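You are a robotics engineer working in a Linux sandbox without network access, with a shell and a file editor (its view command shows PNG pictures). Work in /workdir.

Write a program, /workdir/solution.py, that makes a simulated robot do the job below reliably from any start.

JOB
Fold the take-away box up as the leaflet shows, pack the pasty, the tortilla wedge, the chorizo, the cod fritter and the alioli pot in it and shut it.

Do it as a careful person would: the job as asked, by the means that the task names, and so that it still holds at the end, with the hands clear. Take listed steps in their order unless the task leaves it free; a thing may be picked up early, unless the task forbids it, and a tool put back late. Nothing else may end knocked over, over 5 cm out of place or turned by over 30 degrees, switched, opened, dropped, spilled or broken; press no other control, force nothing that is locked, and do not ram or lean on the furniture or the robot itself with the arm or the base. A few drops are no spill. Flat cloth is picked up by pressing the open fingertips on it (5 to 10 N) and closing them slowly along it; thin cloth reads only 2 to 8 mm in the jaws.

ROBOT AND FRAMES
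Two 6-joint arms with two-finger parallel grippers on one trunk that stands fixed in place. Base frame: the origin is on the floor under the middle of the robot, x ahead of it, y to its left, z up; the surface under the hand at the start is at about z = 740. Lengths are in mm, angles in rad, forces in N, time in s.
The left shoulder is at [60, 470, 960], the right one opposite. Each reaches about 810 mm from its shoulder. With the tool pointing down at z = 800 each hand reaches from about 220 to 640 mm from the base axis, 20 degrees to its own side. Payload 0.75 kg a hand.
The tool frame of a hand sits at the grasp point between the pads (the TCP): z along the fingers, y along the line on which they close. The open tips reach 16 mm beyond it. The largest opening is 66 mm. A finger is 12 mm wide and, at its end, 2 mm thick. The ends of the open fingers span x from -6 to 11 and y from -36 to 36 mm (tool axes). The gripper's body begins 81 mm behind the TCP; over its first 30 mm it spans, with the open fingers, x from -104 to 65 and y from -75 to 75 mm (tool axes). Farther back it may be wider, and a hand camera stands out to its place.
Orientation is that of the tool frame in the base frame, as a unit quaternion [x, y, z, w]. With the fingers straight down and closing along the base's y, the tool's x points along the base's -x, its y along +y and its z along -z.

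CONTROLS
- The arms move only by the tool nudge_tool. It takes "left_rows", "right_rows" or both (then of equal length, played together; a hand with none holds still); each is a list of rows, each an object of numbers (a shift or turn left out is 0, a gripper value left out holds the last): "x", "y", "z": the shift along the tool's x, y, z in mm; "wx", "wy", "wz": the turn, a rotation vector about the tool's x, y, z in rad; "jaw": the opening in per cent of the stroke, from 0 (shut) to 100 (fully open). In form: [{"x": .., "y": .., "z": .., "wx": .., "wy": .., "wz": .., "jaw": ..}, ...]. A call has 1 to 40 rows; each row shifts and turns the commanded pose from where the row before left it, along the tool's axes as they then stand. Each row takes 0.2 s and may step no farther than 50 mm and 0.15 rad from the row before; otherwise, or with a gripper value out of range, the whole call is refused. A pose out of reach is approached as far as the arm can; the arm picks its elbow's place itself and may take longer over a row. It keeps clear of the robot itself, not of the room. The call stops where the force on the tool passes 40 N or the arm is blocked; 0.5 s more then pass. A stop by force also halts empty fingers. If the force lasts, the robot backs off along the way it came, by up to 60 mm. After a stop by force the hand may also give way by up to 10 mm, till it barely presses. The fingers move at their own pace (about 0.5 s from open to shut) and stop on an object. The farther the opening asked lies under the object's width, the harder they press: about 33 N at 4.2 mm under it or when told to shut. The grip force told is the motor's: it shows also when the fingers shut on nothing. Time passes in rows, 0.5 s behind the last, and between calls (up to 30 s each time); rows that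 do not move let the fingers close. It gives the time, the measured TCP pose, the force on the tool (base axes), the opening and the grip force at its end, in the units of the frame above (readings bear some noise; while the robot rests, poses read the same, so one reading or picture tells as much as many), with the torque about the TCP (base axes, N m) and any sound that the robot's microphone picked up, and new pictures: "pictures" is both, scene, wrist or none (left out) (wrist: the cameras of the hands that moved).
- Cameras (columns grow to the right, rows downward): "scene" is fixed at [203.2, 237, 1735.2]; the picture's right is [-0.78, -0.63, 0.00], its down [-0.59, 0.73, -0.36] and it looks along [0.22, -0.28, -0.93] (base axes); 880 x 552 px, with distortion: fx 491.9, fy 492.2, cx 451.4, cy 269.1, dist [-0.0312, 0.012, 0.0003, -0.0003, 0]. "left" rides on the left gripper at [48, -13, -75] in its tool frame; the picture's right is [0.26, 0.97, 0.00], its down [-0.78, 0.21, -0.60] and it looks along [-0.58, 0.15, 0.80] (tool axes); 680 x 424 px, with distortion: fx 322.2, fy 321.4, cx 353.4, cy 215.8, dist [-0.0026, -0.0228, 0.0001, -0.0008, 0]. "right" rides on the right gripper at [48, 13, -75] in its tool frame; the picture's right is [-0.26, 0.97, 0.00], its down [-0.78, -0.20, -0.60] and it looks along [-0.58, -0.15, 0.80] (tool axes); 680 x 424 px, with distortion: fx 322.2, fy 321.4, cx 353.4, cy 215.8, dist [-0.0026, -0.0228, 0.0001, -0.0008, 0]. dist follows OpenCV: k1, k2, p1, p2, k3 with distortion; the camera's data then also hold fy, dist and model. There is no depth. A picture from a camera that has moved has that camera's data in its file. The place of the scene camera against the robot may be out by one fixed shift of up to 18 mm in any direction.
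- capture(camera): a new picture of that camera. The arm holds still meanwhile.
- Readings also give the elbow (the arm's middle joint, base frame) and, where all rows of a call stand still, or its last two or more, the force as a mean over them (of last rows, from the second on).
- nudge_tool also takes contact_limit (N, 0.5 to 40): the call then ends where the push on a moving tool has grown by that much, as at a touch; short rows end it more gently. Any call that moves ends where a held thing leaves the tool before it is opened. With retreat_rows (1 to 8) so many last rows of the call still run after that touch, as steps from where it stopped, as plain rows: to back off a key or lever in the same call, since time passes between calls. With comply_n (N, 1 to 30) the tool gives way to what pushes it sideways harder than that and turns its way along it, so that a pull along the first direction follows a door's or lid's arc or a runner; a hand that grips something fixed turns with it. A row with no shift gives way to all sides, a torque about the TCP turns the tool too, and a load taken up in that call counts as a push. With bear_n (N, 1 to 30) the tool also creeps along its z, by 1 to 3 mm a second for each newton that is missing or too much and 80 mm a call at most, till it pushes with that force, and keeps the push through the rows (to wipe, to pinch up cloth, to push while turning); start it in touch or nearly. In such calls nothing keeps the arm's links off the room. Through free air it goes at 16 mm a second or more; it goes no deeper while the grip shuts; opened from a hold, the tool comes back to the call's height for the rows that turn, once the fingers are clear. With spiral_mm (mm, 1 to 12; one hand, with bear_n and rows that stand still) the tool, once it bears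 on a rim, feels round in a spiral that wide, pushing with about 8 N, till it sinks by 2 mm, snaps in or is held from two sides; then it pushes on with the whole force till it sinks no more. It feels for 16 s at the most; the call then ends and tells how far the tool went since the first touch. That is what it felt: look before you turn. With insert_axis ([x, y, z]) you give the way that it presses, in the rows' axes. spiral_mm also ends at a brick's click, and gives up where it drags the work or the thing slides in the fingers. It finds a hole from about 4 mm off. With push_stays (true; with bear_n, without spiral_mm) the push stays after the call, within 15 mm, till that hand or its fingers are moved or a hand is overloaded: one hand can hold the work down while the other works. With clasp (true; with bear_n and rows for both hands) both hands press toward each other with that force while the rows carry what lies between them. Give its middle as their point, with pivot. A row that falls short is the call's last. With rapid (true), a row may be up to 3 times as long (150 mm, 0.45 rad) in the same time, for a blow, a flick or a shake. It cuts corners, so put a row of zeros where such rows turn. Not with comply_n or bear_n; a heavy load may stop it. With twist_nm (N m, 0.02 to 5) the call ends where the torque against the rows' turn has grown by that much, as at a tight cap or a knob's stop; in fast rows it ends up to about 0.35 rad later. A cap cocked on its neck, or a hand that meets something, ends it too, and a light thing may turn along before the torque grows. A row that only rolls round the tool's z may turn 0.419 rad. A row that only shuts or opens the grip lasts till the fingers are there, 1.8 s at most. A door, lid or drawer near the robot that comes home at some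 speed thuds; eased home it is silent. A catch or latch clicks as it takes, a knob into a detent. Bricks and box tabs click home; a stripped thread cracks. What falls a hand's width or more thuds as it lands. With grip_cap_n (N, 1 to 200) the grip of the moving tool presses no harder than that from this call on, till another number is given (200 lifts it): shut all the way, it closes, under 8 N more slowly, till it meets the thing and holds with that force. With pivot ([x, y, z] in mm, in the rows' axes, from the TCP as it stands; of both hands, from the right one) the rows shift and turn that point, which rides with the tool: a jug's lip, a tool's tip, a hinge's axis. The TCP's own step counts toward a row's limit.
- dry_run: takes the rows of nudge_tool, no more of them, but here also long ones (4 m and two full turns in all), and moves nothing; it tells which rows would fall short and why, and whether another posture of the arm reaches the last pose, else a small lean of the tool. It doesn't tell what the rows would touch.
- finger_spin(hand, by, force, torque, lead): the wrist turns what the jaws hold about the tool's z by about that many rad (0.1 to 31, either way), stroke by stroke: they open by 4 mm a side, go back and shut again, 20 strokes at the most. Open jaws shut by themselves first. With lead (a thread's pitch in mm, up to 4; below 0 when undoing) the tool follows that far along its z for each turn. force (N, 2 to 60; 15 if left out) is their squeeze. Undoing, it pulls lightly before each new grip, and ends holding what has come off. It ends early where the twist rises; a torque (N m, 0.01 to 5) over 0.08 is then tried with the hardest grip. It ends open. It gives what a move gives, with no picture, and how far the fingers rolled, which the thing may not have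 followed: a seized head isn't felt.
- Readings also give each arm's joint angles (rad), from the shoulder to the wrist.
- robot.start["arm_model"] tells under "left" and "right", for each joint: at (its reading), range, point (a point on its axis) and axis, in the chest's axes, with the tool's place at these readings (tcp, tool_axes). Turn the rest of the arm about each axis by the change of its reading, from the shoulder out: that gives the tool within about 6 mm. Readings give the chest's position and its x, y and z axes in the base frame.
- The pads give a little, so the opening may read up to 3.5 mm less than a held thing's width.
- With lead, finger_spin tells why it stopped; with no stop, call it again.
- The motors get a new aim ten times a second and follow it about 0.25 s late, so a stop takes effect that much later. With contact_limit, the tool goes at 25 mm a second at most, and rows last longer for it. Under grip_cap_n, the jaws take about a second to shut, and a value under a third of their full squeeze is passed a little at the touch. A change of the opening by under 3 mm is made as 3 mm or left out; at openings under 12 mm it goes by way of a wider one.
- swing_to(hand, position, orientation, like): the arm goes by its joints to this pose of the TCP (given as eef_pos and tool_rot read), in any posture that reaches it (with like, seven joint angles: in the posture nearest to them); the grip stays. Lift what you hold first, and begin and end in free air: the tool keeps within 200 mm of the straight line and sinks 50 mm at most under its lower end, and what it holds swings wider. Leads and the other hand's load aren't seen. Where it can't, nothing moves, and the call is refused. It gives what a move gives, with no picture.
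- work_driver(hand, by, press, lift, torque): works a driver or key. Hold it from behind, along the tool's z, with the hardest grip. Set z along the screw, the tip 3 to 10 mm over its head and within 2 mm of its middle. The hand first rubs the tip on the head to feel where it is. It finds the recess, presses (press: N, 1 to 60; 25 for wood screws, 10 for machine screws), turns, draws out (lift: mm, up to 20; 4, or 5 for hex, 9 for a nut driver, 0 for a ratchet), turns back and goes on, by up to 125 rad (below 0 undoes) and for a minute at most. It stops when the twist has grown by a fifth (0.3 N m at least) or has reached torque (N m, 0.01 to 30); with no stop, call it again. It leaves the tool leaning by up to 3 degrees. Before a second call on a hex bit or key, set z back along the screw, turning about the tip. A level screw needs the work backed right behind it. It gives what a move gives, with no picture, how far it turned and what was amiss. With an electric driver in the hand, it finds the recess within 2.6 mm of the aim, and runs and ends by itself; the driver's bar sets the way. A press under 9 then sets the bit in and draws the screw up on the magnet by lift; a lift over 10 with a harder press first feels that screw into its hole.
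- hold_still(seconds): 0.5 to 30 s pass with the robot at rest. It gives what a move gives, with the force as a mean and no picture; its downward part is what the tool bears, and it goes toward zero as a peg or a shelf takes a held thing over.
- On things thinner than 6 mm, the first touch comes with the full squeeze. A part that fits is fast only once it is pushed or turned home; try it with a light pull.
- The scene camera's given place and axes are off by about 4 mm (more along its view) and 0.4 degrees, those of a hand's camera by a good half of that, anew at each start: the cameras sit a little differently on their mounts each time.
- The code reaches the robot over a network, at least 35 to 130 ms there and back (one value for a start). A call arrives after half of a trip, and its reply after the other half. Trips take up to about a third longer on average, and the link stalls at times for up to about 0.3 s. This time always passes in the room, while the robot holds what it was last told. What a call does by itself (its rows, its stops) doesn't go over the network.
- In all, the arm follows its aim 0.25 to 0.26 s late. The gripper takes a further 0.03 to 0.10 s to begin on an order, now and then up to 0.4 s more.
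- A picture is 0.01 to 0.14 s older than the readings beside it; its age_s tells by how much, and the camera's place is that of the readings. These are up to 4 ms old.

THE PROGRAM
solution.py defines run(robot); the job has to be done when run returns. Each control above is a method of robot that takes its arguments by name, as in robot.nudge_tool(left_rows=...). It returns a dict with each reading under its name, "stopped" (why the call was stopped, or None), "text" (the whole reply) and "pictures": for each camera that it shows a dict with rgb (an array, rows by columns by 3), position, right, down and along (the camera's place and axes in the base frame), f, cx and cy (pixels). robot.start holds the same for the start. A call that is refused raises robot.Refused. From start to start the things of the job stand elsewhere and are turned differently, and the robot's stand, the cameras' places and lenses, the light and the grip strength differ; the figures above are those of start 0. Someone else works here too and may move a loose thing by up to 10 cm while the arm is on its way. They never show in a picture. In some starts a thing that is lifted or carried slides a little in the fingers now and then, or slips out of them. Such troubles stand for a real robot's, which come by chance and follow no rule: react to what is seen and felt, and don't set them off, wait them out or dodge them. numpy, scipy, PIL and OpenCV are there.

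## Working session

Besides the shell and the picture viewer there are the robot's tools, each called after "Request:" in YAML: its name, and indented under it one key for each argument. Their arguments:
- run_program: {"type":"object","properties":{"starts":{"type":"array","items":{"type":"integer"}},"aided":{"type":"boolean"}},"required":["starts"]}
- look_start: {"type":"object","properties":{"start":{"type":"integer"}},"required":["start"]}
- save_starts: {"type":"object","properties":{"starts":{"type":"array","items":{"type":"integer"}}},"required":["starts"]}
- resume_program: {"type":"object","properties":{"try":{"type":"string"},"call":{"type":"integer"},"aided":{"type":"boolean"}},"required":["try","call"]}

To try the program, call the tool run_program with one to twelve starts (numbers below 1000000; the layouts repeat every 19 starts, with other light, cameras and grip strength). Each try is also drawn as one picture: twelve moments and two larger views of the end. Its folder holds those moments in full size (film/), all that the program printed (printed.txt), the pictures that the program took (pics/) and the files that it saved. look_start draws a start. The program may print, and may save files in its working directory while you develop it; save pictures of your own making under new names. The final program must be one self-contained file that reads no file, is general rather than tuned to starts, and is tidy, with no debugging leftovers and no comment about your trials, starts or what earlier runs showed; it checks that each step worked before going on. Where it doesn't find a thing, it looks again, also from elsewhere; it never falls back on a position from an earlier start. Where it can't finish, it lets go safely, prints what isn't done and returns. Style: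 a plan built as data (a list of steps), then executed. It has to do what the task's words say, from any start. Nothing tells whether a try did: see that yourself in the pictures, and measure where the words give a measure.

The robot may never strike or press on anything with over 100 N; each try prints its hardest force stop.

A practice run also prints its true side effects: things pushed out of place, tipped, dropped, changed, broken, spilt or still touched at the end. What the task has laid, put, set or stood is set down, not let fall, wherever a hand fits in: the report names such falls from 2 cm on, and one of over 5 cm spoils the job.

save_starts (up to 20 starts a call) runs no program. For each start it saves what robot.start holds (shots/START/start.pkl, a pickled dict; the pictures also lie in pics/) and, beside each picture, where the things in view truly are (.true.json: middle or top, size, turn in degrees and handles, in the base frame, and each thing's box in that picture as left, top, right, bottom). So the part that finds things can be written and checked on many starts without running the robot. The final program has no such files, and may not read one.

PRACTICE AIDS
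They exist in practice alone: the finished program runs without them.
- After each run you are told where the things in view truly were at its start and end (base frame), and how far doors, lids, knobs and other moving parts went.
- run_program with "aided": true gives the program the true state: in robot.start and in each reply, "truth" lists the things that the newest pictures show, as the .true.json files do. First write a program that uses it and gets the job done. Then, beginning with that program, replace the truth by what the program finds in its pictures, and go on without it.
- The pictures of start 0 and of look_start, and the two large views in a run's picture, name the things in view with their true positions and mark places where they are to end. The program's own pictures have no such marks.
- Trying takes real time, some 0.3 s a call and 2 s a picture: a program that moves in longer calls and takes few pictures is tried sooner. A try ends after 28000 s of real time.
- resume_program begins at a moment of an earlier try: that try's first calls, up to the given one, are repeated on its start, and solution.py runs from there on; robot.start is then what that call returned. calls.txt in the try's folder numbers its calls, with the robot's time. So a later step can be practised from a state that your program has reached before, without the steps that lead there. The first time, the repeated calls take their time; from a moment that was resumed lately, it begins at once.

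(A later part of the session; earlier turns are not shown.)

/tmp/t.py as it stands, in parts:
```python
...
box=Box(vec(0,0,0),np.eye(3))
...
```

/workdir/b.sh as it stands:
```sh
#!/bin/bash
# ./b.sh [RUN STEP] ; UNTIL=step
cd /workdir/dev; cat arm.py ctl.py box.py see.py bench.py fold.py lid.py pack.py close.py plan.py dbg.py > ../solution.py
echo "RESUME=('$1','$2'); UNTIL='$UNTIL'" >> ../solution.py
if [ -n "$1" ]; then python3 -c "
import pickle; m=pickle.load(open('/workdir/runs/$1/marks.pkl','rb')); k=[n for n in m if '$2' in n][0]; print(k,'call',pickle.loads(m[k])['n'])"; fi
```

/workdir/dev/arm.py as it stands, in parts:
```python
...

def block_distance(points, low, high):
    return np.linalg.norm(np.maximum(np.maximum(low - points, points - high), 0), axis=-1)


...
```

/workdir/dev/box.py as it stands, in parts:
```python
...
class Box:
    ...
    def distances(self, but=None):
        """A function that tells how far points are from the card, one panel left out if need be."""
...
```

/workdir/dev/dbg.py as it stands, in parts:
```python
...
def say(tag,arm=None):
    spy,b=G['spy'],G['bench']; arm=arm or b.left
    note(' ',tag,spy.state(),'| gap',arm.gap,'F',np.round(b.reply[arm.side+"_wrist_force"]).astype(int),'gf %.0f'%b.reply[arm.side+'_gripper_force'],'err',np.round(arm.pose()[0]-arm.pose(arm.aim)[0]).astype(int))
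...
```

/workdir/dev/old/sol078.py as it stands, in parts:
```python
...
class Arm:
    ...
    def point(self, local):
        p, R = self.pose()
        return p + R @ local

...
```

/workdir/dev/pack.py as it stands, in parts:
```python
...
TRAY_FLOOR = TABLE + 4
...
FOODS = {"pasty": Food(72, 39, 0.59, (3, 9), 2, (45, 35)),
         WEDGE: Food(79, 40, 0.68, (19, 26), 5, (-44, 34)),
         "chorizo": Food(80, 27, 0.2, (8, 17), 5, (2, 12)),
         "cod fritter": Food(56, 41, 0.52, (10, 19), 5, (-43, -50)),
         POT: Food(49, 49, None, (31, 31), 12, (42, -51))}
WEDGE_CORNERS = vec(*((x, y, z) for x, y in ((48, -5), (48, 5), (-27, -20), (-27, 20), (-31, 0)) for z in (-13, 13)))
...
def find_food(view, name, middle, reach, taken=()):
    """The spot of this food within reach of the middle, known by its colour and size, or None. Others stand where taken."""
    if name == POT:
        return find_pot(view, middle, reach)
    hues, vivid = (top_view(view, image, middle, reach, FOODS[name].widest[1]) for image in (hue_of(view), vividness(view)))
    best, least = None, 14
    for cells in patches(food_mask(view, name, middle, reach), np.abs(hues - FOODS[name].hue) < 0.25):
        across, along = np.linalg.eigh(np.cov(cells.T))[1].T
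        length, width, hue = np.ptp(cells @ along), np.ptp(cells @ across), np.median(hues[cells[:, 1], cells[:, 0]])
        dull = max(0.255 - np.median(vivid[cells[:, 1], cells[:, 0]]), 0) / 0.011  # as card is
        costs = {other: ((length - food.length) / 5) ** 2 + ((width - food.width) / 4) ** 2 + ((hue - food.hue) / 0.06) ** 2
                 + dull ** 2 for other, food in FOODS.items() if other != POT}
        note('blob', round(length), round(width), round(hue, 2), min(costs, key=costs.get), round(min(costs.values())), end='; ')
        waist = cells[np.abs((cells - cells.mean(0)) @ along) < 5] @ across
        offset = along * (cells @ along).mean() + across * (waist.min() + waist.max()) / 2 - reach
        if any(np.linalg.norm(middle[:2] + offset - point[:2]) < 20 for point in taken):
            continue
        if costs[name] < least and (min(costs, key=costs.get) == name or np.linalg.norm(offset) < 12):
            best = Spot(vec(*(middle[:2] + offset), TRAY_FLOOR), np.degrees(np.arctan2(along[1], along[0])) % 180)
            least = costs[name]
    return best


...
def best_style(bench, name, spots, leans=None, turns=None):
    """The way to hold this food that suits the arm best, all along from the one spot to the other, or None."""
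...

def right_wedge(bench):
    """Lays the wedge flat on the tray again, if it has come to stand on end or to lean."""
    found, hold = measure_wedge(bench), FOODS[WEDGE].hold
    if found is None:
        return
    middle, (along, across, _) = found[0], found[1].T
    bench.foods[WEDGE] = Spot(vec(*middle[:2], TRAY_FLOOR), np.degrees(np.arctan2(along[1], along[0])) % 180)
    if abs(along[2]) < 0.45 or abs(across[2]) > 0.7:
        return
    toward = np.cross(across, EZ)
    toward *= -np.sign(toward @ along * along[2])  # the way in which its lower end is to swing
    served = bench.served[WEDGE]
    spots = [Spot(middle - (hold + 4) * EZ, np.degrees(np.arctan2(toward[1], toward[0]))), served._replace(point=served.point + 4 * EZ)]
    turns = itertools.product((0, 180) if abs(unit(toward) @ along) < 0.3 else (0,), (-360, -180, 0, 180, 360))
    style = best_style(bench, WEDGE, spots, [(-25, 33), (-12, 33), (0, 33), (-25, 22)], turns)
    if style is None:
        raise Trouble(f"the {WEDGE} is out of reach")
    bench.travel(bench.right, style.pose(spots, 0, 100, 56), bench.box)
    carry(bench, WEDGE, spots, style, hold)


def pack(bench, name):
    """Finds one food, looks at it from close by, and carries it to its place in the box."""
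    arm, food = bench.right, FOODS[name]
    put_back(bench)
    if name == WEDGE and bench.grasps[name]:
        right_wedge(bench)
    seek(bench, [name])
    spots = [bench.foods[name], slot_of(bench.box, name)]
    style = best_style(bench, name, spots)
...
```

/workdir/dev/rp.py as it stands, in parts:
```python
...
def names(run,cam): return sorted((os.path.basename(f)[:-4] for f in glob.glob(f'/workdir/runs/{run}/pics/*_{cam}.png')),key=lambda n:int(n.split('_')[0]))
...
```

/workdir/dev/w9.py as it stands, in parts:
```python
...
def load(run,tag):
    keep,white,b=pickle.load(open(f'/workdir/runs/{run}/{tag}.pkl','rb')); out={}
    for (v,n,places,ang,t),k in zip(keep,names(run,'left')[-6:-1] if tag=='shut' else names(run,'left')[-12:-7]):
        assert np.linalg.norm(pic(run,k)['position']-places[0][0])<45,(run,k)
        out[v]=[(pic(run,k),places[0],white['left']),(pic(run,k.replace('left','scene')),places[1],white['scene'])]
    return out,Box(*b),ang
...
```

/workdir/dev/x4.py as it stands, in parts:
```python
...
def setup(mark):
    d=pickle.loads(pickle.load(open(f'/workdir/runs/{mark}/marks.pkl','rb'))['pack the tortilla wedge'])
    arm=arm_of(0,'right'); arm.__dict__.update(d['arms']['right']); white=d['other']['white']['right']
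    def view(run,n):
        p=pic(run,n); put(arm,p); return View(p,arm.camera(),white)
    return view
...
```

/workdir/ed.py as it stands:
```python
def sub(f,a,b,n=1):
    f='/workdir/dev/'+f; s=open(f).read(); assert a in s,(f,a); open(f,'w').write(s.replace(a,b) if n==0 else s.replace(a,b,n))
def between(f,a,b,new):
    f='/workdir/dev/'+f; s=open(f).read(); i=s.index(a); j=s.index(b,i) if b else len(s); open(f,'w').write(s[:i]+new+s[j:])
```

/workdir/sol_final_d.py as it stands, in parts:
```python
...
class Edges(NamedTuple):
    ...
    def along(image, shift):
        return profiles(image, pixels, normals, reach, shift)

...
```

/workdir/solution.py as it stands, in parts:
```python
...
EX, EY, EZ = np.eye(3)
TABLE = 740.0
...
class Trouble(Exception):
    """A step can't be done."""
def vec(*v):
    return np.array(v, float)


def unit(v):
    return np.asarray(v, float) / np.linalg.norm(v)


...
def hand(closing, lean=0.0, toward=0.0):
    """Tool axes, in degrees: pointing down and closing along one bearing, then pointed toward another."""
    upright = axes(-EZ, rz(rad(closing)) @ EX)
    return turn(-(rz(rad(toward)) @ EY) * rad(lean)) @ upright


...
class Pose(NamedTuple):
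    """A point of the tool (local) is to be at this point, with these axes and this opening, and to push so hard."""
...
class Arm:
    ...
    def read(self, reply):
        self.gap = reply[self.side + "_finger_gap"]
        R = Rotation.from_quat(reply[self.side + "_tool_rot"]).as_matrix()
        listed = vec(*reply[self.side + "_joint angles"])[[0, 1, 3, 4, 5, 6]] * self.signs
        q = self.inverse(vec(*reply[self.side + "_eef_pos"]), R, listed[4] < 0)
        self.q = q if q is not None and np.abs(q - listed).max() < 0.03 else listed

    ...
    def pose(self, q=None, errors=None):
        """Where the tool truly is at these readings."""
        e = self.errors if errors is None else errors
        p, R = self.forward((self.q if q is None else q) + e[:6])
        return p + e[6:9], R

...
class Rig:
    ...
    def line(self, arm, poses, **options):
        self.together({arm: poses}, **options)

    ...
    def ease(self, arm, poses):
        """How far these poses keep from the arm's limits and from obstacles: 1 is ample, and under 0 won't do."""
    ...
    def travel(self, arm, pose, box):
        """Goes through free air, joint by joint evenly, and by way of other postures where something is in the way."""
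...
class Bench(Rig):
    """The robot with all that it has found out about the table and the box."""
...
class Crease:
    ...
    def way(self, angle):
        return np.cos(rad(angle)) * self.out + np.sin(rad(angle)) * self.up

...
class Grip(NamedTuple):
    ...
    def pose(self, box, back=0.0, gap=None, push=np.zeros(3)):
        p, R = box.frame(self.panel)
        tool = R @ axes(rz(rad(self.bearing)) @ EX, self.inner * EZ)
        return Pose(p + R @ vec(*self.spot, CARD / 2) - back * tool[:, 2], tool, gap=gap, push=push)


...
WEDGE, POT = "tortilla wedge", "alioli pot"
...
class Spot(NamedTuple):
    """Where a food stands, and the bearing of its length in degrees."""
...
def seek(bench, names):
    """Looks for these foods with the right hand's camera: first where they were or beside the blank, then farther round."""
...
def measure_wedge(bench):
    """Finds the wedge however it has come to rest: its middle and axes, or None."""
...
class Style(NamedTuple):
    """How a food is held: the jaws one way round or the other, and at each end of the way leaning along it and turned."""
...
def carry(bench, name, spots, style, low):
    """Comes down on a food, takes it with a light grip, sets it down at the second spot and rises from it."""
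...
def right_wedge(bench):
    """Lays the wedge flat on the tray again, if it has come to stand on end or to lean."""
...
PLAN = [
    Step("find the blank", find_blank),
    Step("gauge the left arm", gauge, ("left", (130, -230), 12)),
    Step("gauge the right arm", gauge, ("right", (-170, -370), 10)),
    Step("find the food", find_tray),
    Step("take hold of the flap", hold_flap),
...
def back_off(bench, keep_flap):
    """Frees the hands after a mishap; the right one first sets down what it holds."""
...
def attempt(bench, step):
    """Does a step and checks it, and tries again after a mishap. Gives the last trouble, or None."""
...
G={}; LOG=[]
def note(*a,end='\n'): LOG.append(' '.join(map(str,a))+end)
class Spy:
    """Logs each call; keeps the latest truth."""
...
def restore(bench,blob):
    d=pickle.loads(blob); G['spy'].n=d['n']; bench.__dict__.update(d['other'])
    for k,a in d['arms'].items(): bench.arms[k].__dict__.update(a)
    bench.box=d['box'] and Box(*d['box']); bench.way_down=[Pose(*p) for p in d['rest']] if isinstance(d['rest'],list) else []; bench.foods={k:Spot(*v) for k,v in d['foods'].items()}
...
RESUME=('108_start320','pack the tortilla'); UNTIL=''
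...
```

View /tmp/x4.png

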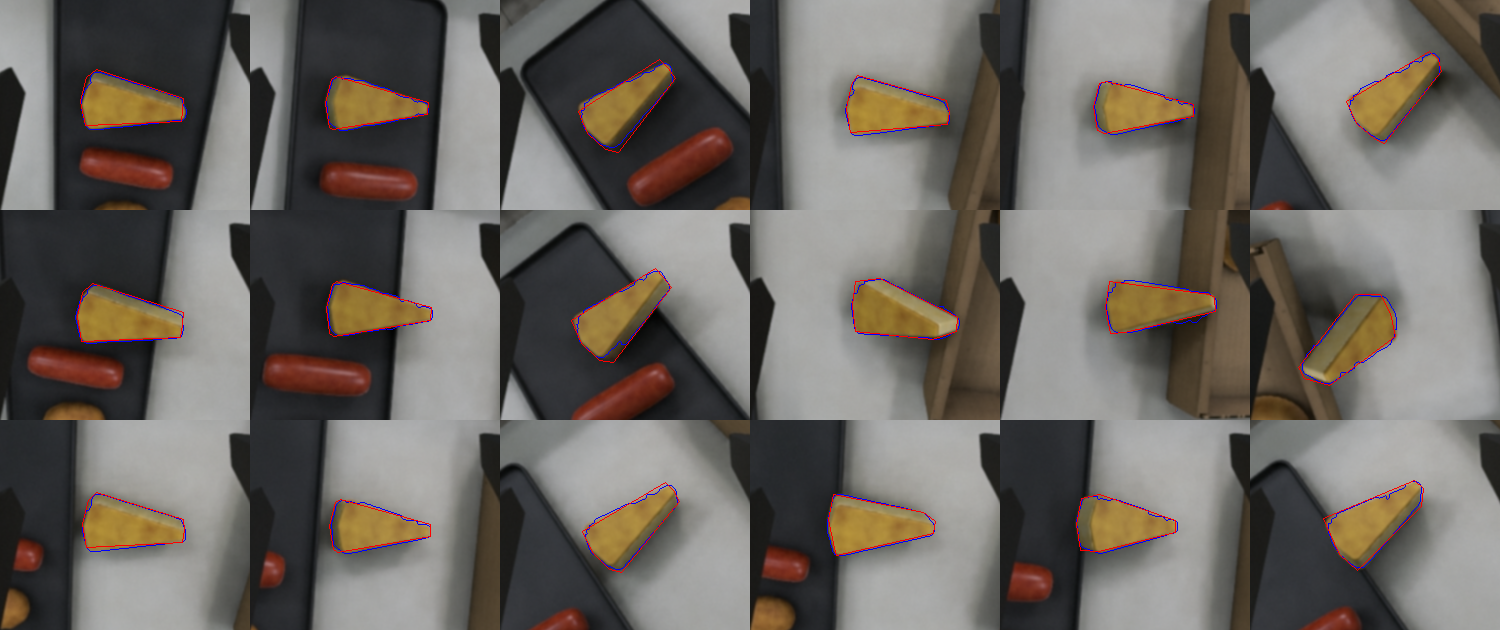

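```bash
cd /workdir && cat > dev/e26.py <<'EOF'
def run(robot):
    spy=G['spy']=Spy(robot); r=robot.start
    spy.start=pickle.load(open('/workdir/shots/0/start.pkl','rb')); bench=G['bench']=Bench(spy)
    restore(bench,pickle.load(open(f'/workdir/runs/{RESUME[0]}/marks.pkl','rb'))['pack the tortilla wedge']); bench.reply=r; bench.served=dict(bench.foods)
    name=WEDGE; arm=bench.right; deg=lambda v:np.degrees(np.arctan2(v[1],v[0]))
    def truth():
        t=spy.things[name]; return f"{[int(x) for x in t['centre']]} tilt {t['tilt']} top {t['foot_top_z'][1]:.0f}"
    def shift(spots,leans):
        styles=[Style(f,l,(0,t)) for f in (0,180) for l in leans for t in (-360,0,360)]
        def m(s):
            ps=[s.pose(spots,0,5)]+[s.pose(spots,k,63) for k in np.linspace(0,1,9)]+[s.pose(spots,1,5)]; return min(bench.ease(arm,ps),.3)+abs(s.leans[0]-s.leans[1])/100
        st=max(styles,key=m); note('stage',st,m(st))
        if m(st)<-.5: raise Trouble('cannot stage')
        bench.travel(arm,st.pose(spots,0,100,56),bench.box); carry(bench,name,spots,st,5)
    def stand(x,y,bearing,floor=TABLE):
        middle,R=measure_wedge(bench)
        shift([Spot(vec(*middle[:2],middle[2]-6),deg(-R[:,0])),Spot(vec(x,y,floor+28),bearing)],[(a,b) for a in (45,38) for b in (-45,-38,-32)])
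    def side(x,y,bearing,floor=TABLE):
        middle,R=measure_wedge(bench)
        shift([Spot(middle-9*EZ,deg(R[:,1]*np.sign(R[0,1]))),Spot(vec(x,y,floor+10),bearing)],[(-30,35),(-20,35),(-10,35)])
    def push_over():
        middle,R=measure_wedge(bench); way=unit(R[:,2]*(1,1,0)); way*=-np.sign(way[0]); top=vec(*(middle-18*R[:,0])[:2],middle[2]+16)
        ax=max((hand(deg(way)+f) for f in (0,180)),key=lambda a:bench.ease(arm,[Pose(top,a)]))
        bench.travel(arm,Pose(top-24*way+50*EZ,ax,gap=0),bench.box); bench.line(arm,[Pose(top-24*way,ax),Pose(top+12*way,ax),Pose(top+12*way+60*EZ,ax)],step=5)
    def recover():
        bench.foods[name]=bench.served[name]; right_wedge(bench); seek(bench,[name])
    def look(): seek(bench,[name])
    def finish():
        for step in PLAN[-5:][:STEPS]:
            note('==',step.name)
            if attempt(bench,step): raise Trouble('GAVE UP')
    def again(): bench.foods[name]=bench.served[name]
    try:
        for op,*args in CASES:
            note('==',op,args)
            try: locals()[op](*args); spy.capture(camera='scene'); spy.capture(camera='right'); print(op,args,'->',truth())
            except Trouble as e: print(op,args,'TROUBLE',e,truth()); back_off(bench,False)
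    except Exception: print(traceback.format_exc()[-500:])
    finally: open('log.txt','w').write(''.join(LOG)); pickle.dump(spy.log,open('log.pkl','wb'))
EOF
cat > st.sh <<'EOF'
#!/bin/bash
# st.sh RUN "STEPS=..; CASES=[..]"
cd /workdir; ./b.sh $1 'pack the tortilla'; cat dev/e26.py >> solution.py; echo "$2" >> solution.py; python3 -c "import ast;ast.parse(open('solution.py').read())"
EOF
chmod +x st.sh; ./st.sh 108_start320 "STEPS=1; CASES=[('stand',400,-130,-90),('recover',),('stand',380,-170,0),('recover',),('stand',390,-125,-45),('recover',),('stand',425,20,-90,743),('recover',),('stand',360,-180,-90),('side',330,-305,-90,744),('look',),('push_over',)]"
```

```text
pack the tortilla wedge call 321
```

Request:
resume_program:
  try: "108_start320"
  call: 321
  aided: true

```text
start 320: the program ran to its end; ended at 1521 s after 280 calls; force stops 0; side effects: none; picture: runs/122_start320/film.png
truly, at the start (base frame, mm): take-away box middle [420.0, 213.0, 741.0], turned 169.0 degrees; pasty middle [278.0, -305.0, 754.0], turned -86.0 degrees; take-away box inside top [419.0, 212.0, 743.0], turned 169.0 degrees; tortilla wedge middle [340.0, -305.0, 757.0], turned -90.0 degrees; chorizo middle [402.0, -305.0, 756.0], turned -96.0 degrees; cod fritter middle [460.0, -305.0, 758.0], turned -82.0 degrees; alioli pot middle [522.0, -305.0, 759.0], turned -90.0 degrees; take-away box right back ear middle [278.0, 113.0, 741.0], turned to 0.0 degrees (shut 90.0, open 0.0); take-away box right lid wing middle [265.0, -11.0, 741.0], turned to 0.0 degrees (shut 90.0, open 0.0); take-away box back wall middle [396.0, 90.0, 741.0], turned to -0.0 degrees (shut 90.0, open 0.0); take-away box lid middle [374.0, -29.0, 741.0], turned to 0.0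 degrees (shut 90.0, open 0.0); black order tray middle [400.0, -305.0, 746.0], turned -90.0 degrees; take-away box lid flap middle [353.0, -143.0, 741.0], turned to 0.0 degrees (shut 90.0, open 0.0); take-away box right side middle [301.0, 236.0, 741.0], turned to 0.0 degrees (shut 90.0, open 0.0); take-away box left lid wing middle [483.0, -52.0, 741.0], turned to 0.0 degrees (shut 90.0, open 0.0); take-away box left back ear middle [515.0, 68.0, 741.0], turned to 0.0 degrees (shut 90.0, open 0.0)
truly, at the end (base frame, mm): take-away box middle [382.0, 108.0, 741.0], turned 9.0 degrees; pasty middle [339.0, 61.0, 753.0], turned -81.0 degrees; take-away box inside top [381.0, 110.0, 743.0], turned 9.0 degrees; tortilla wedge middle [342.0, -157.0, 753.0], turned 31.0 degrees; chorizo middle [407.0, -305.0, 756.0], turned -96.0 degrees; cod fritter middle [465.0, -305.0, 758.0], turned -82.0 degrees; alioli pot middle [527.0, -305.0, 759.0], turned -90.0 degrees; take-away box wall top middle [397.0, 11.0, 790.0], turned to 80.6 degrees (shut 90.0, open 0.0); take-away box front wall middle [398.0, 8.0, 766.0], turned to 89.5 degrees (shut 90.0, open 0.0); take-away box inner wall middle [397.0, 15.0, 767.0], turned to 98.4 degrees (shut 90.0, open 0.0); black order tray middle [406.0, -305.0, 746.0], turned -90.0 degrees; take-away box left side middle [286.0, 93.0, 766.0], turned to 89.1 degrees (shut 90.0, open 0.0); take-away box lid flap middle [335.0, 395.0, 895.0], turned to 69.9 degrees (shut 90.0, open 0.0); take-away box right side middle [477.0, 123.0, 766.0], turned to 88.7 degrees (shut 90.0, open 0.0); take-away box right lid wing middle [438.0, 333.0, 832.0], turned to 90.4 degrees (shut 90.0, open 0.0); take-away box lid middle [346.0, 328.0, 815.0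], turned to 24.1 degrees (shut 90.0, open 0.0)
truly, parts that move: take-away box right back ear turns from 90 (shut) to 0 (open) degrees: 0 at the start, 0 to 87.7 on the way, 87.7 at the end; take-away box right lid wing turns from 90 (shut) to 0 (open) degrees: 0 at the start, 0 to 90.4 on the way, 90.4 at the end; take-away box back wall turns from 90 (shut) to 0 (open) degrees: -0 at the start, -0 to 15.1 on the way, 15.1 at the end; take-away box lid turns from 90 (shut) to 0 (open) degrees: 0 at the start, 0 to 24.4 on the way, 24.1 at the end; take-away box lid flap turns from 90 (shut) to 0 (open) degrees: 0 at the start, 0 to 69.9 on the way, 69.9 at the end; take-away box right side turns from 90 (shut) to 0 (open) degrees: 0 at the start, 0 to 88.7 on the way, 88.7 at the end; take-away box left lid wing turns from 90 (shut) to 0 (open) degrees: 0 at the start, 0 to 96 on the way, 95.9 at the end; take-away box left back ear turns from 90 (shut) to 0 (open) degrees: 0 at the start, 0 to 82.4 on the way, 82.3 at the end
stand [400, -130, -90] -> [411, -138, 778] tilt 90 top 821
recover [] TROUBLE stopped in row 4 (right hand): the held thing left the tool; the commanded pose is now the measured one [409, -138, 780] tilt 90 top 820
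stand [380, -170, 0] -> [402, -174, 752] tilt 90 top 781
recover [] TROUBLE the tortilla wedge is not to be seen [402, -174, 752] tilt 90 top 781
stand [390, -125, -45] -> [393, -124, 778] tilt 90 top 822
recover [] TROUBLE stopped in row 4 (right hand): the held thing left the tool; the commanded pose is now the measured one [393, -128, 780] tilt 90 top 820
stand [425, 20, -90, 743] TROUBLE the box has been moved [425, 25, 828] tilt 89 top 857
recover [] TROUBLE stopped in row 4 (right hand): the held thing left the tool; the commanded pose is now the measured one [386, -125, 780] tilt 90 top 820
stand [360, -180, -90] TROUBLE the box has been moved [360, -191, 830] tilt 89 top 859
side [330, -305, -90, 744] TROUBLE the box has been moved [330, -289, 822] tilt 90 top 850
look [] TROUBLE the tortilla wedge is not to be seen [380, -120, 778] tilt 90 top 822
push_over [] -> [342, -157, 753] tilt 180 top 766
```

```bash
cd /workdir; sed 's/blob [^;]*; //g' runs/122_start320/log.txt | grep "==\|fit\|down\|shut\|STOP" | sed 's/box \[.*| gap/gap/' | cut -c1-120 | head -24; grep -n "def distances" -A22 dev/box.py
python3 - <<'EOF'
from ed import *
between('pack.py','def right_wedge(bench):','def pack(bench, name):','''def topple(bench, middle, R):
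    """Tips the wedge over with the shut fingers, from its end or its side on to a face, toward where there is more room."""
    arm, walls = bench.right, bench.box.distances(but="floor")
    others = np.array([spot.point[:2] for name, spot in bench.foods.items() if name != WEDGE])
    corners = middle + WEDGE_CORNERS @ R.T
    peak = corners[np.argsort(corners[:, 2])[-2:]].mean(0)
    touch, tall = 0.3 * middle + 0.7 * peak, np.ptp(corners[:, 2])

    def stroke(way, flip):
        fingers = hand(bearing_of(way) + flip)
        return [Pose(touch + along * way + up * EZ, fingers, gap=0) for along, up in ((-27, 50), (-27, 0), (23, 0), (23, 50))]

    def merit(choice):
        bed = vec(*middle[:2], TRAY_FLOOR + 10) + np.linspace(15, 15 + tall, 8)[:, None] * choice[0]
        room = min(walls(bed).min(), np.linalg.norm(bed[:, None, :2] - others, axis=2).min() - 25, bed[:, 0].min() - bench.edge)
        free = min(bench.ease(arm, stroke(*choice)), walls(np.array([pose.point for pose in stroke(*choice)])).min() / 8 - 1)
        return min(room, 40) + 100 * min(free, 0.3)

    poses = stroke(*max(itertools.product([sign * unit(R[:, 2] * (1, 1, 0)) for sign in (1, -1)], (0, 180)), key=merit))
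    bench.travel(arm, poses[0], bench.box)
    bench.line(arm, poses[1:], step=5); say('toppled', arm)


def lay_down(bench, middle, R):
    """Takes the wedge from what it leans on, and lays it on the tray again."""
    toward = np.cross(R[:, 1], EZ)
    toward *= -np.sign(toward @ R[:, 0] * R[2, 0])  # from its upper end to its lower
    hold, served = FOODS[WEDGE].hold, bench.served[WEDGE]
    spots = [Spot(middle - (hold + 4) * EZ, bearing_of(toward)), served._replace(point=served.point + 4 * EZ)]
    style = best_style(bench, WEDGE, spots, ((-20, 20), (-10, 30), (0, 33)), [(0, more) for more in (-360, -180, 0, 180)])
    if style is None:
        raise Trouble(f"the {WEDGE} is out of reach")
    bench.travel(bench.right, style.pose(spots, 0, 100, 56), bench.box)
    carry(bench, WEDGE, spots, style, hold)


def right_wedge(bench):
    """Sees to it that the wedge lies on a face, as it may not after it has slipped from the hand."""
    for _ in range(3):
        found = measure_wedge(bench)
        if found is None:
            return
        middle, R = found
        bench.foods[WEDGE] = Spot(vec(*middle[:2], TRAY_FLOOR), bearing_of(R[:, 0]) % 180)
        if abs(R[2, 2]) > 0.9:
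            return
        (lay_down if abs(R[2, 2]) > 0.5 else topple)(bench, middle, R)


''')
sub('arm.py','''def block_distance''','''def bearing_of(way):
    return np.degrees(np.arctan2(way[1], way[0]))


def block_distance''')
sub('pack.py','np.degrees(np.arctan2(along[1], along[0])) % 180','bearing_of(along) % 180')
sub('e26.py','''        middle,R=measure_wedge(bench)
        shift([Spot(vec(*middle[:2],middle[2]-6)''','''        middle,R=measure_wedge(bench)
        if abs(R[2,2])<.9: raise Trouble('not flat')
        shift([Spot(vec(*middle[:2],middle[2]-6)''')
sub('e26.py','''        shift([Spot(middle-9*EZ''','''        if abs(R[2,0])<.9: raise Trouble('not standing')
        shift([Spot(middle-9*EZ''')
EOF
grep -n "arctan2(.*\[1\], .*\[0\])" dev/{box,see,bench,fold,lid,close}.py; ./st.sh 108_start320 "STEPS=1; CASES=[('stand',400,-130,-90),('recover',),('stand',380,-170,0),('recover',),('stand',360,-180,-90),('side',400,-165,-90),('recover',),('stand',360,-180,-90),('side',330,-305,-90,744),('recover',),('stand',425,20,-90,743),('recover',),('finish',)]"
```

```text
== stand [400, -130, -90]
  wedge fit 2.1 [ 346.  -312.1  753.9] long [-3. 98. 17.] wide [100.   3.   3.]
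  down #332 gap 55.8 F [-4 -4  3] gf 0 err [-1 -1  0]
  shut #333 gap 29.6 F [-2 -2  3] gf 4 err [ 1  0 -1]
== recover []
  wedge fit 1.6 [ 409.3 -135.3  768.6] long [24. -2. 97.] wide [ 97.   1. -24.]
  down #354 gap 55.6 F [-2 -1  4] gf 0 err [ 0 -3 -2]
  shut #355 gap 34.7 F [-6 -4  4] gf 3 err [ 0 -2 -2]
   STOP #356 stopped in row 4 (right hand): the held thing left the tool; the commanded pose is now the measured one
== stand [380, -170, 0]
  wedge fit 1.5 [ 414.1 -134.6  769.6] long [24. -1. 97.] wide [ 97.   1. -24.]
  down #382 gap 55.9 F [-12  -8   3] gf 0 err [2 0 0]
  shut #383 gap 25.0 F [-7 -4  3] gf 4 err [ 3  0 -1]
== recover []
  wedge fit 0.9 [ 406.6 -173.1  742. ] long [-90.   2.  43.] wide [43.  1. 90.]
== stand [390, -125, -45]
  wedge fit 0.8 [ 395.  -172.9  757.2] long [ 94.  -1. -35.] wide [35. -3. 94.]
  down #433 gap 55.9 F [-12  -7   6] gf 0 err [ 3 -1  0]
  shut #434 gap 25.0 F [-5 -3  4] gf 4 err [ 4  0 -2]
== recover []
  wedge fit 1.4 [ 394.9 -124.   770.3] long [-14.  15.  98.] wide [ 71. -67.  20.]
  down #454 gap 55.9 F [0 1 3] gf 0 err [ 0  0 -2]
  shut #455 gap 32.6 F [0 0 5] gf 4 err [ 0 -1 -3]
   STOP #456 stopped in row 4 (right hand): the held thing left the tool; the commanded pose is now the measured one
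81:    def distances(self, but=None):
82-        """A function that tells how far points are from the card, one panel left out if need be."""
83-        slabs = [(*self.frame(name), outline.min(0), outline.max(0)) for name, (*_, outline) in PANELS.items() if name != but]
84-
85-        def measure(points):
86-            nearest = np.full(len(points), np.inf)
87-            for p, R, low, high in slabs:
88-                local = (points - p) @ R
89-                nearest = np.minimum(nearest, block_distance(local, np.r_[low, 0], np.r_[high, CARD]))
90-            return nearest
91-
92-        return measure
pack the tortilla wedge call 321
```

Request:
resume_program:
  try: "108_start320"
  call: 321
  aided: true

```text
start 320: the program ran to its end; ended at 1454 s after 253 calls; force stops 0; side effects: none; picture: runs/123_start320/film.png
truly, at the start (base frame, mm): take-away box middle [420.0, 213.0, 741.0], turned 169.0 degrees; pasty middle [278.0, -305.0, 754.0], turned -86.0 degrees; take-away box inside top [419.0, 212.0, 743.0], turned 169.0 degrees; tortilla wedge middle [340.0, -305.0, 757.0], turned -90.0 degrees; chorizo middle [402.0, -305.0, 756.0], turned -96.0 degrees; cod fritter middle [460.0, -305.0, 758.0], turned -82.0 degrees; alioli pot middle [522.0, -305.0, 759.0], turned -90.0 degrees; take-away box right back ear middle [278.0, 113.0, 741.0], turned to 0.0 degrees (shut 90.0, open 0.0); take-away box right lid wing middle [265.0, -11.0, 741.0], turned to 0.0 degrees (shut 90.0, open 0.0); take-away box back wall middle [396.0, 90.0, 741.0], turned to -0.0 degrees (shut 90.0, open 0.0); take-away box lid middle [374.0, -29.0, 741.0], turned to 0.0 degrees (shut 90.0, open 0.0); black order tray middle [400.0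, -305.0, 746.0], turned -90.0 degrees; take-away box lid flap middle [353.0, -143.0, 741.0], turned to 0.0 degrees (shut 90.0, open 0.0); take-away box right side middle [301.0, 236.0, 741.0], turned to 0.0 degrees (shut 90.0, open 0.0); take-away box left lid wing middle [483.0, -52.0, 741.0], turned to 0.0 degrees (shut 90.0, open 0.0); take-away box left back ear middle [515.0, 68.0, 741.0], turned to 0.0 degrees (shut 90.0, open 0.0)
truly, at the end (base frame, mm): take-away box middle [382.0, 20.0, 741.0], turned -2.0 degrees; pasty middle [332.0, -17.0, 753.0], turned -91.0 degrees; take-away box inside top [382.0, 22.0, 743.0], turned -2.0 degrees; tortilla wedge middle [422.0, -8.0, 756.0], turned -92.0 degrees; chorizo middle [407.0, -305.0, 756.0], turned -96.0 degrees; cod fritter middle [465.0, -305.0, 758.0], turned -82.0 degrees; alioli pot middle [527.0, -305.0, 759.0], turned -90.0 degrees; take-away box wall top middle [379.0, -78.0, 790.0], turned to 80.6 degrees (shut 90.0, open 0.0); take-away box inner wall middle [379.0, -75.0, 767.0], turned to 98.4 degrees (shut 90.0, open 0.0); take-away box front wall middle [379.0, -82.0, 766.0], turned to 89.5 degrees (shut 90.0, open 0.0); take-away box right side middle [479.0, 17.0, 766.0], turned to 88.7 degrees (shut 90.0, open 0.0); take-away box left side middle [285.0, 23.0, 766.0], turned to 88.7 degrees (shut 90.0, open 0.0); take-away box right back ear middle [455.0, 117.0, 766.0], turned to 87.7 degrees (shut 90.0, open 0.0); take-away box lid flap middle [390.0, 311.0, 894.0], turned to 69.9 degrees (shut 90.0, open 0.0); take-away box back wall middle [385.0, 145.0, 748.0], turned to 14.7 degrees (shut 90.0, open 0.0); take-away box left back ear middle [315.0, 124.0, 766.0], turned to 82.4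 degrees (shut 90.0, open 0.0)
truly, parts that move: take-away box right back ear turns from 90 (shut) to 0 (open) degrees: 0 at the start, 0 to 87.7 on the way, 87.7 at the end; take-away box right lid wing turns from 90 (shut) to 0 (open) degrees: 0 at the start, 0 to 90.4 on the way, 90.4 at the end; take-away box back wall turns from 90 (shut) to 0 (open) degrees: -0 at the start, -0 to 14.7 on the way, 14.7 at the end; take-away box lid turns from 90 (shut) to 0 (open) degrees: 0 at the start, 0 to 24.4 on the way, 24.4 at the end; take-away box lid flap turns from 90 (shut) to 0 (open) degrees: 0 at the start, 0 to 69.9 on the way, 69.9 at the end; take-away box right side turns from 90 (shut) to 0 (open) degrees: 0 at the start, 0 to 88.7 on the way, 88.7 at the end; take-away box left lid wing turns from 90 (shut) to 0 (open) degrees: 0 at the start, 0 to 96 on the way, 96 at the end; take-away box left back ear turns from 90 (shut) to 0 (open) degrees: 0 at the start, 0 to 82.4 on the way, 82.4 at the end
stand [400, -130, -90] -> [411, -137, 778] tilt 90 top 821
recover [] TROUBLE the tortilla wedge is not to be seen [411, -190, 753] tilt 180 top 766
stand [380, -170, 0] -> [387, -162, 778] tilt 90 top 821
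recover [] -> [440, -161, 753] tilt 0 top 766
stand [360, -180, -90] TROUBLE cannot stage [440, -161, 753] tilt 0 top 766
side [400, -165, -90] TROUBLE not standing [440, -161, 753] tilt 0 top 766
recover [] -> [440, -161, 753] tilt 0 top 766
stand [360, -180, -90] TROUBLE cannot stage [440, -161, 753] tilt 0 top 766
side [330, -305, -90, 744] TROUBLE not standing [440, -161, 753] tilt 0 top 766
recover [] -> [440, -161, 753] tilt 0 top 766
stand [425, 20, -90, 743] TROUBLE cannot stage [440, -161, 753] tilt 0 top 766
recover [] -> [440, -161, 753] tilt 0 top 766
finish [] -> [422, -8, 756] tilt 0 top 769
```

```bash
cd /workdir && sed -n '/== recover/,/== stand \[380/p' runs/123_start320/log.txt | head -12 | sed 's/box \[.*| gap/gap/' | cut -c1-600; ls runs/123_start320/pics | grep right.png | sed -n '1,40p' | tr '\n' ' '; python3 - <<'EOF'
exec(open('/workdir/dev/x4.py').read().split("if __name__=='__main__':\n    view=setup")[0])
view=setup('108_start320'); N=[n for n in names('123_start320','right') if int(n.split('_')[0])>340][4:16]
t=[np.uint8(np.clip(view('123_start320',n).colour[...,::-1]*170,0,255))[::2,::2] for n in N]; print(N)
cv2.imwrite('/tmp/x4.png',np.vstack([np.hstack(t[i:i+4]) for i in (0,4,8)]))
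EOF
```

```text
== recover []
  wedge fit 1.6 [ 408.9 -134.9  769. ] long [23. -2. 97.] wide [ 97.  -1. -23.]
  toppled #353 gap 0.0 F [ 1  1 -6] gf 26 err [0 1 1]
  wedge fit 1.4 [ 409.5 -180.6  752.2] long [ 24. -97.  -4.] wide [-97. -24.   0.]
blob 56 27 0.17 chorizo 23; blob 78 26 0.17 chorizo 0; blob 54 39 0.54 cod fritter 1; blob 55 31 0.54 cod fritter 6; blob 54 38 0.79 cod fritter 30; blob 66 38 0.57 pasty 2; blob 64 23 0.52 pasty 37; blob 64 37 0.57 pasty 3; == stand [380, -170, 0]
== recover []
  wedge fit 1.3 [ 386.9 -163.3  769.5] long [-0. 21. 98.] wide [  2. -98.  21.]
  toppled #413 gap 0.0 F [ 0  0 -4] gf 26 err [ 1  0 -2]
  wedge fit 1.4 [ 432.7 -161.8  751.2] long [96. 27. -3.] wide [ 26. -96.  -7.]
blob 43 27 0.17 cod fritter 52; blob 77 37 0.69 tortilla wedge 1;   food tortilla wedge [ 431.9 -161.8] 15 d [-8.1 -0.8] 1 z 753
== stand [360, -180, -90]
  wedge fit 1.5 [ 433.4 -161.7  751.3] long [96. 28. -3.] wide [ 27. -96.  -9.]
373_right.png 375_right.png 377_right.png 379_right.png 381_right.png 393_right.png 396_right.png 398_right.png 400_right.png 403_right.png 407_right.png 409_right.png 412_right.png 414_right.png 416_right.png 418_right.png 420_right.png 422_right.png 424_right.png 437_right.png 439_right.png 442_right.png 444_right.png 456_right.png 458_right.png 460_right.png 462_right.png 464_right.png 469_right.png 471_right.png 473_right.png 476_right.png 478_right.png 480_right.png 482_right.png 484_right.png 486_right.png 488_right.png 499_right.png 501_right.png ['381_right', '393_right', '396_right', '398_right', '400_right', '403_right', '407_right', '409_right', '412_right', '414_right', '416_right', '418_right']
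```

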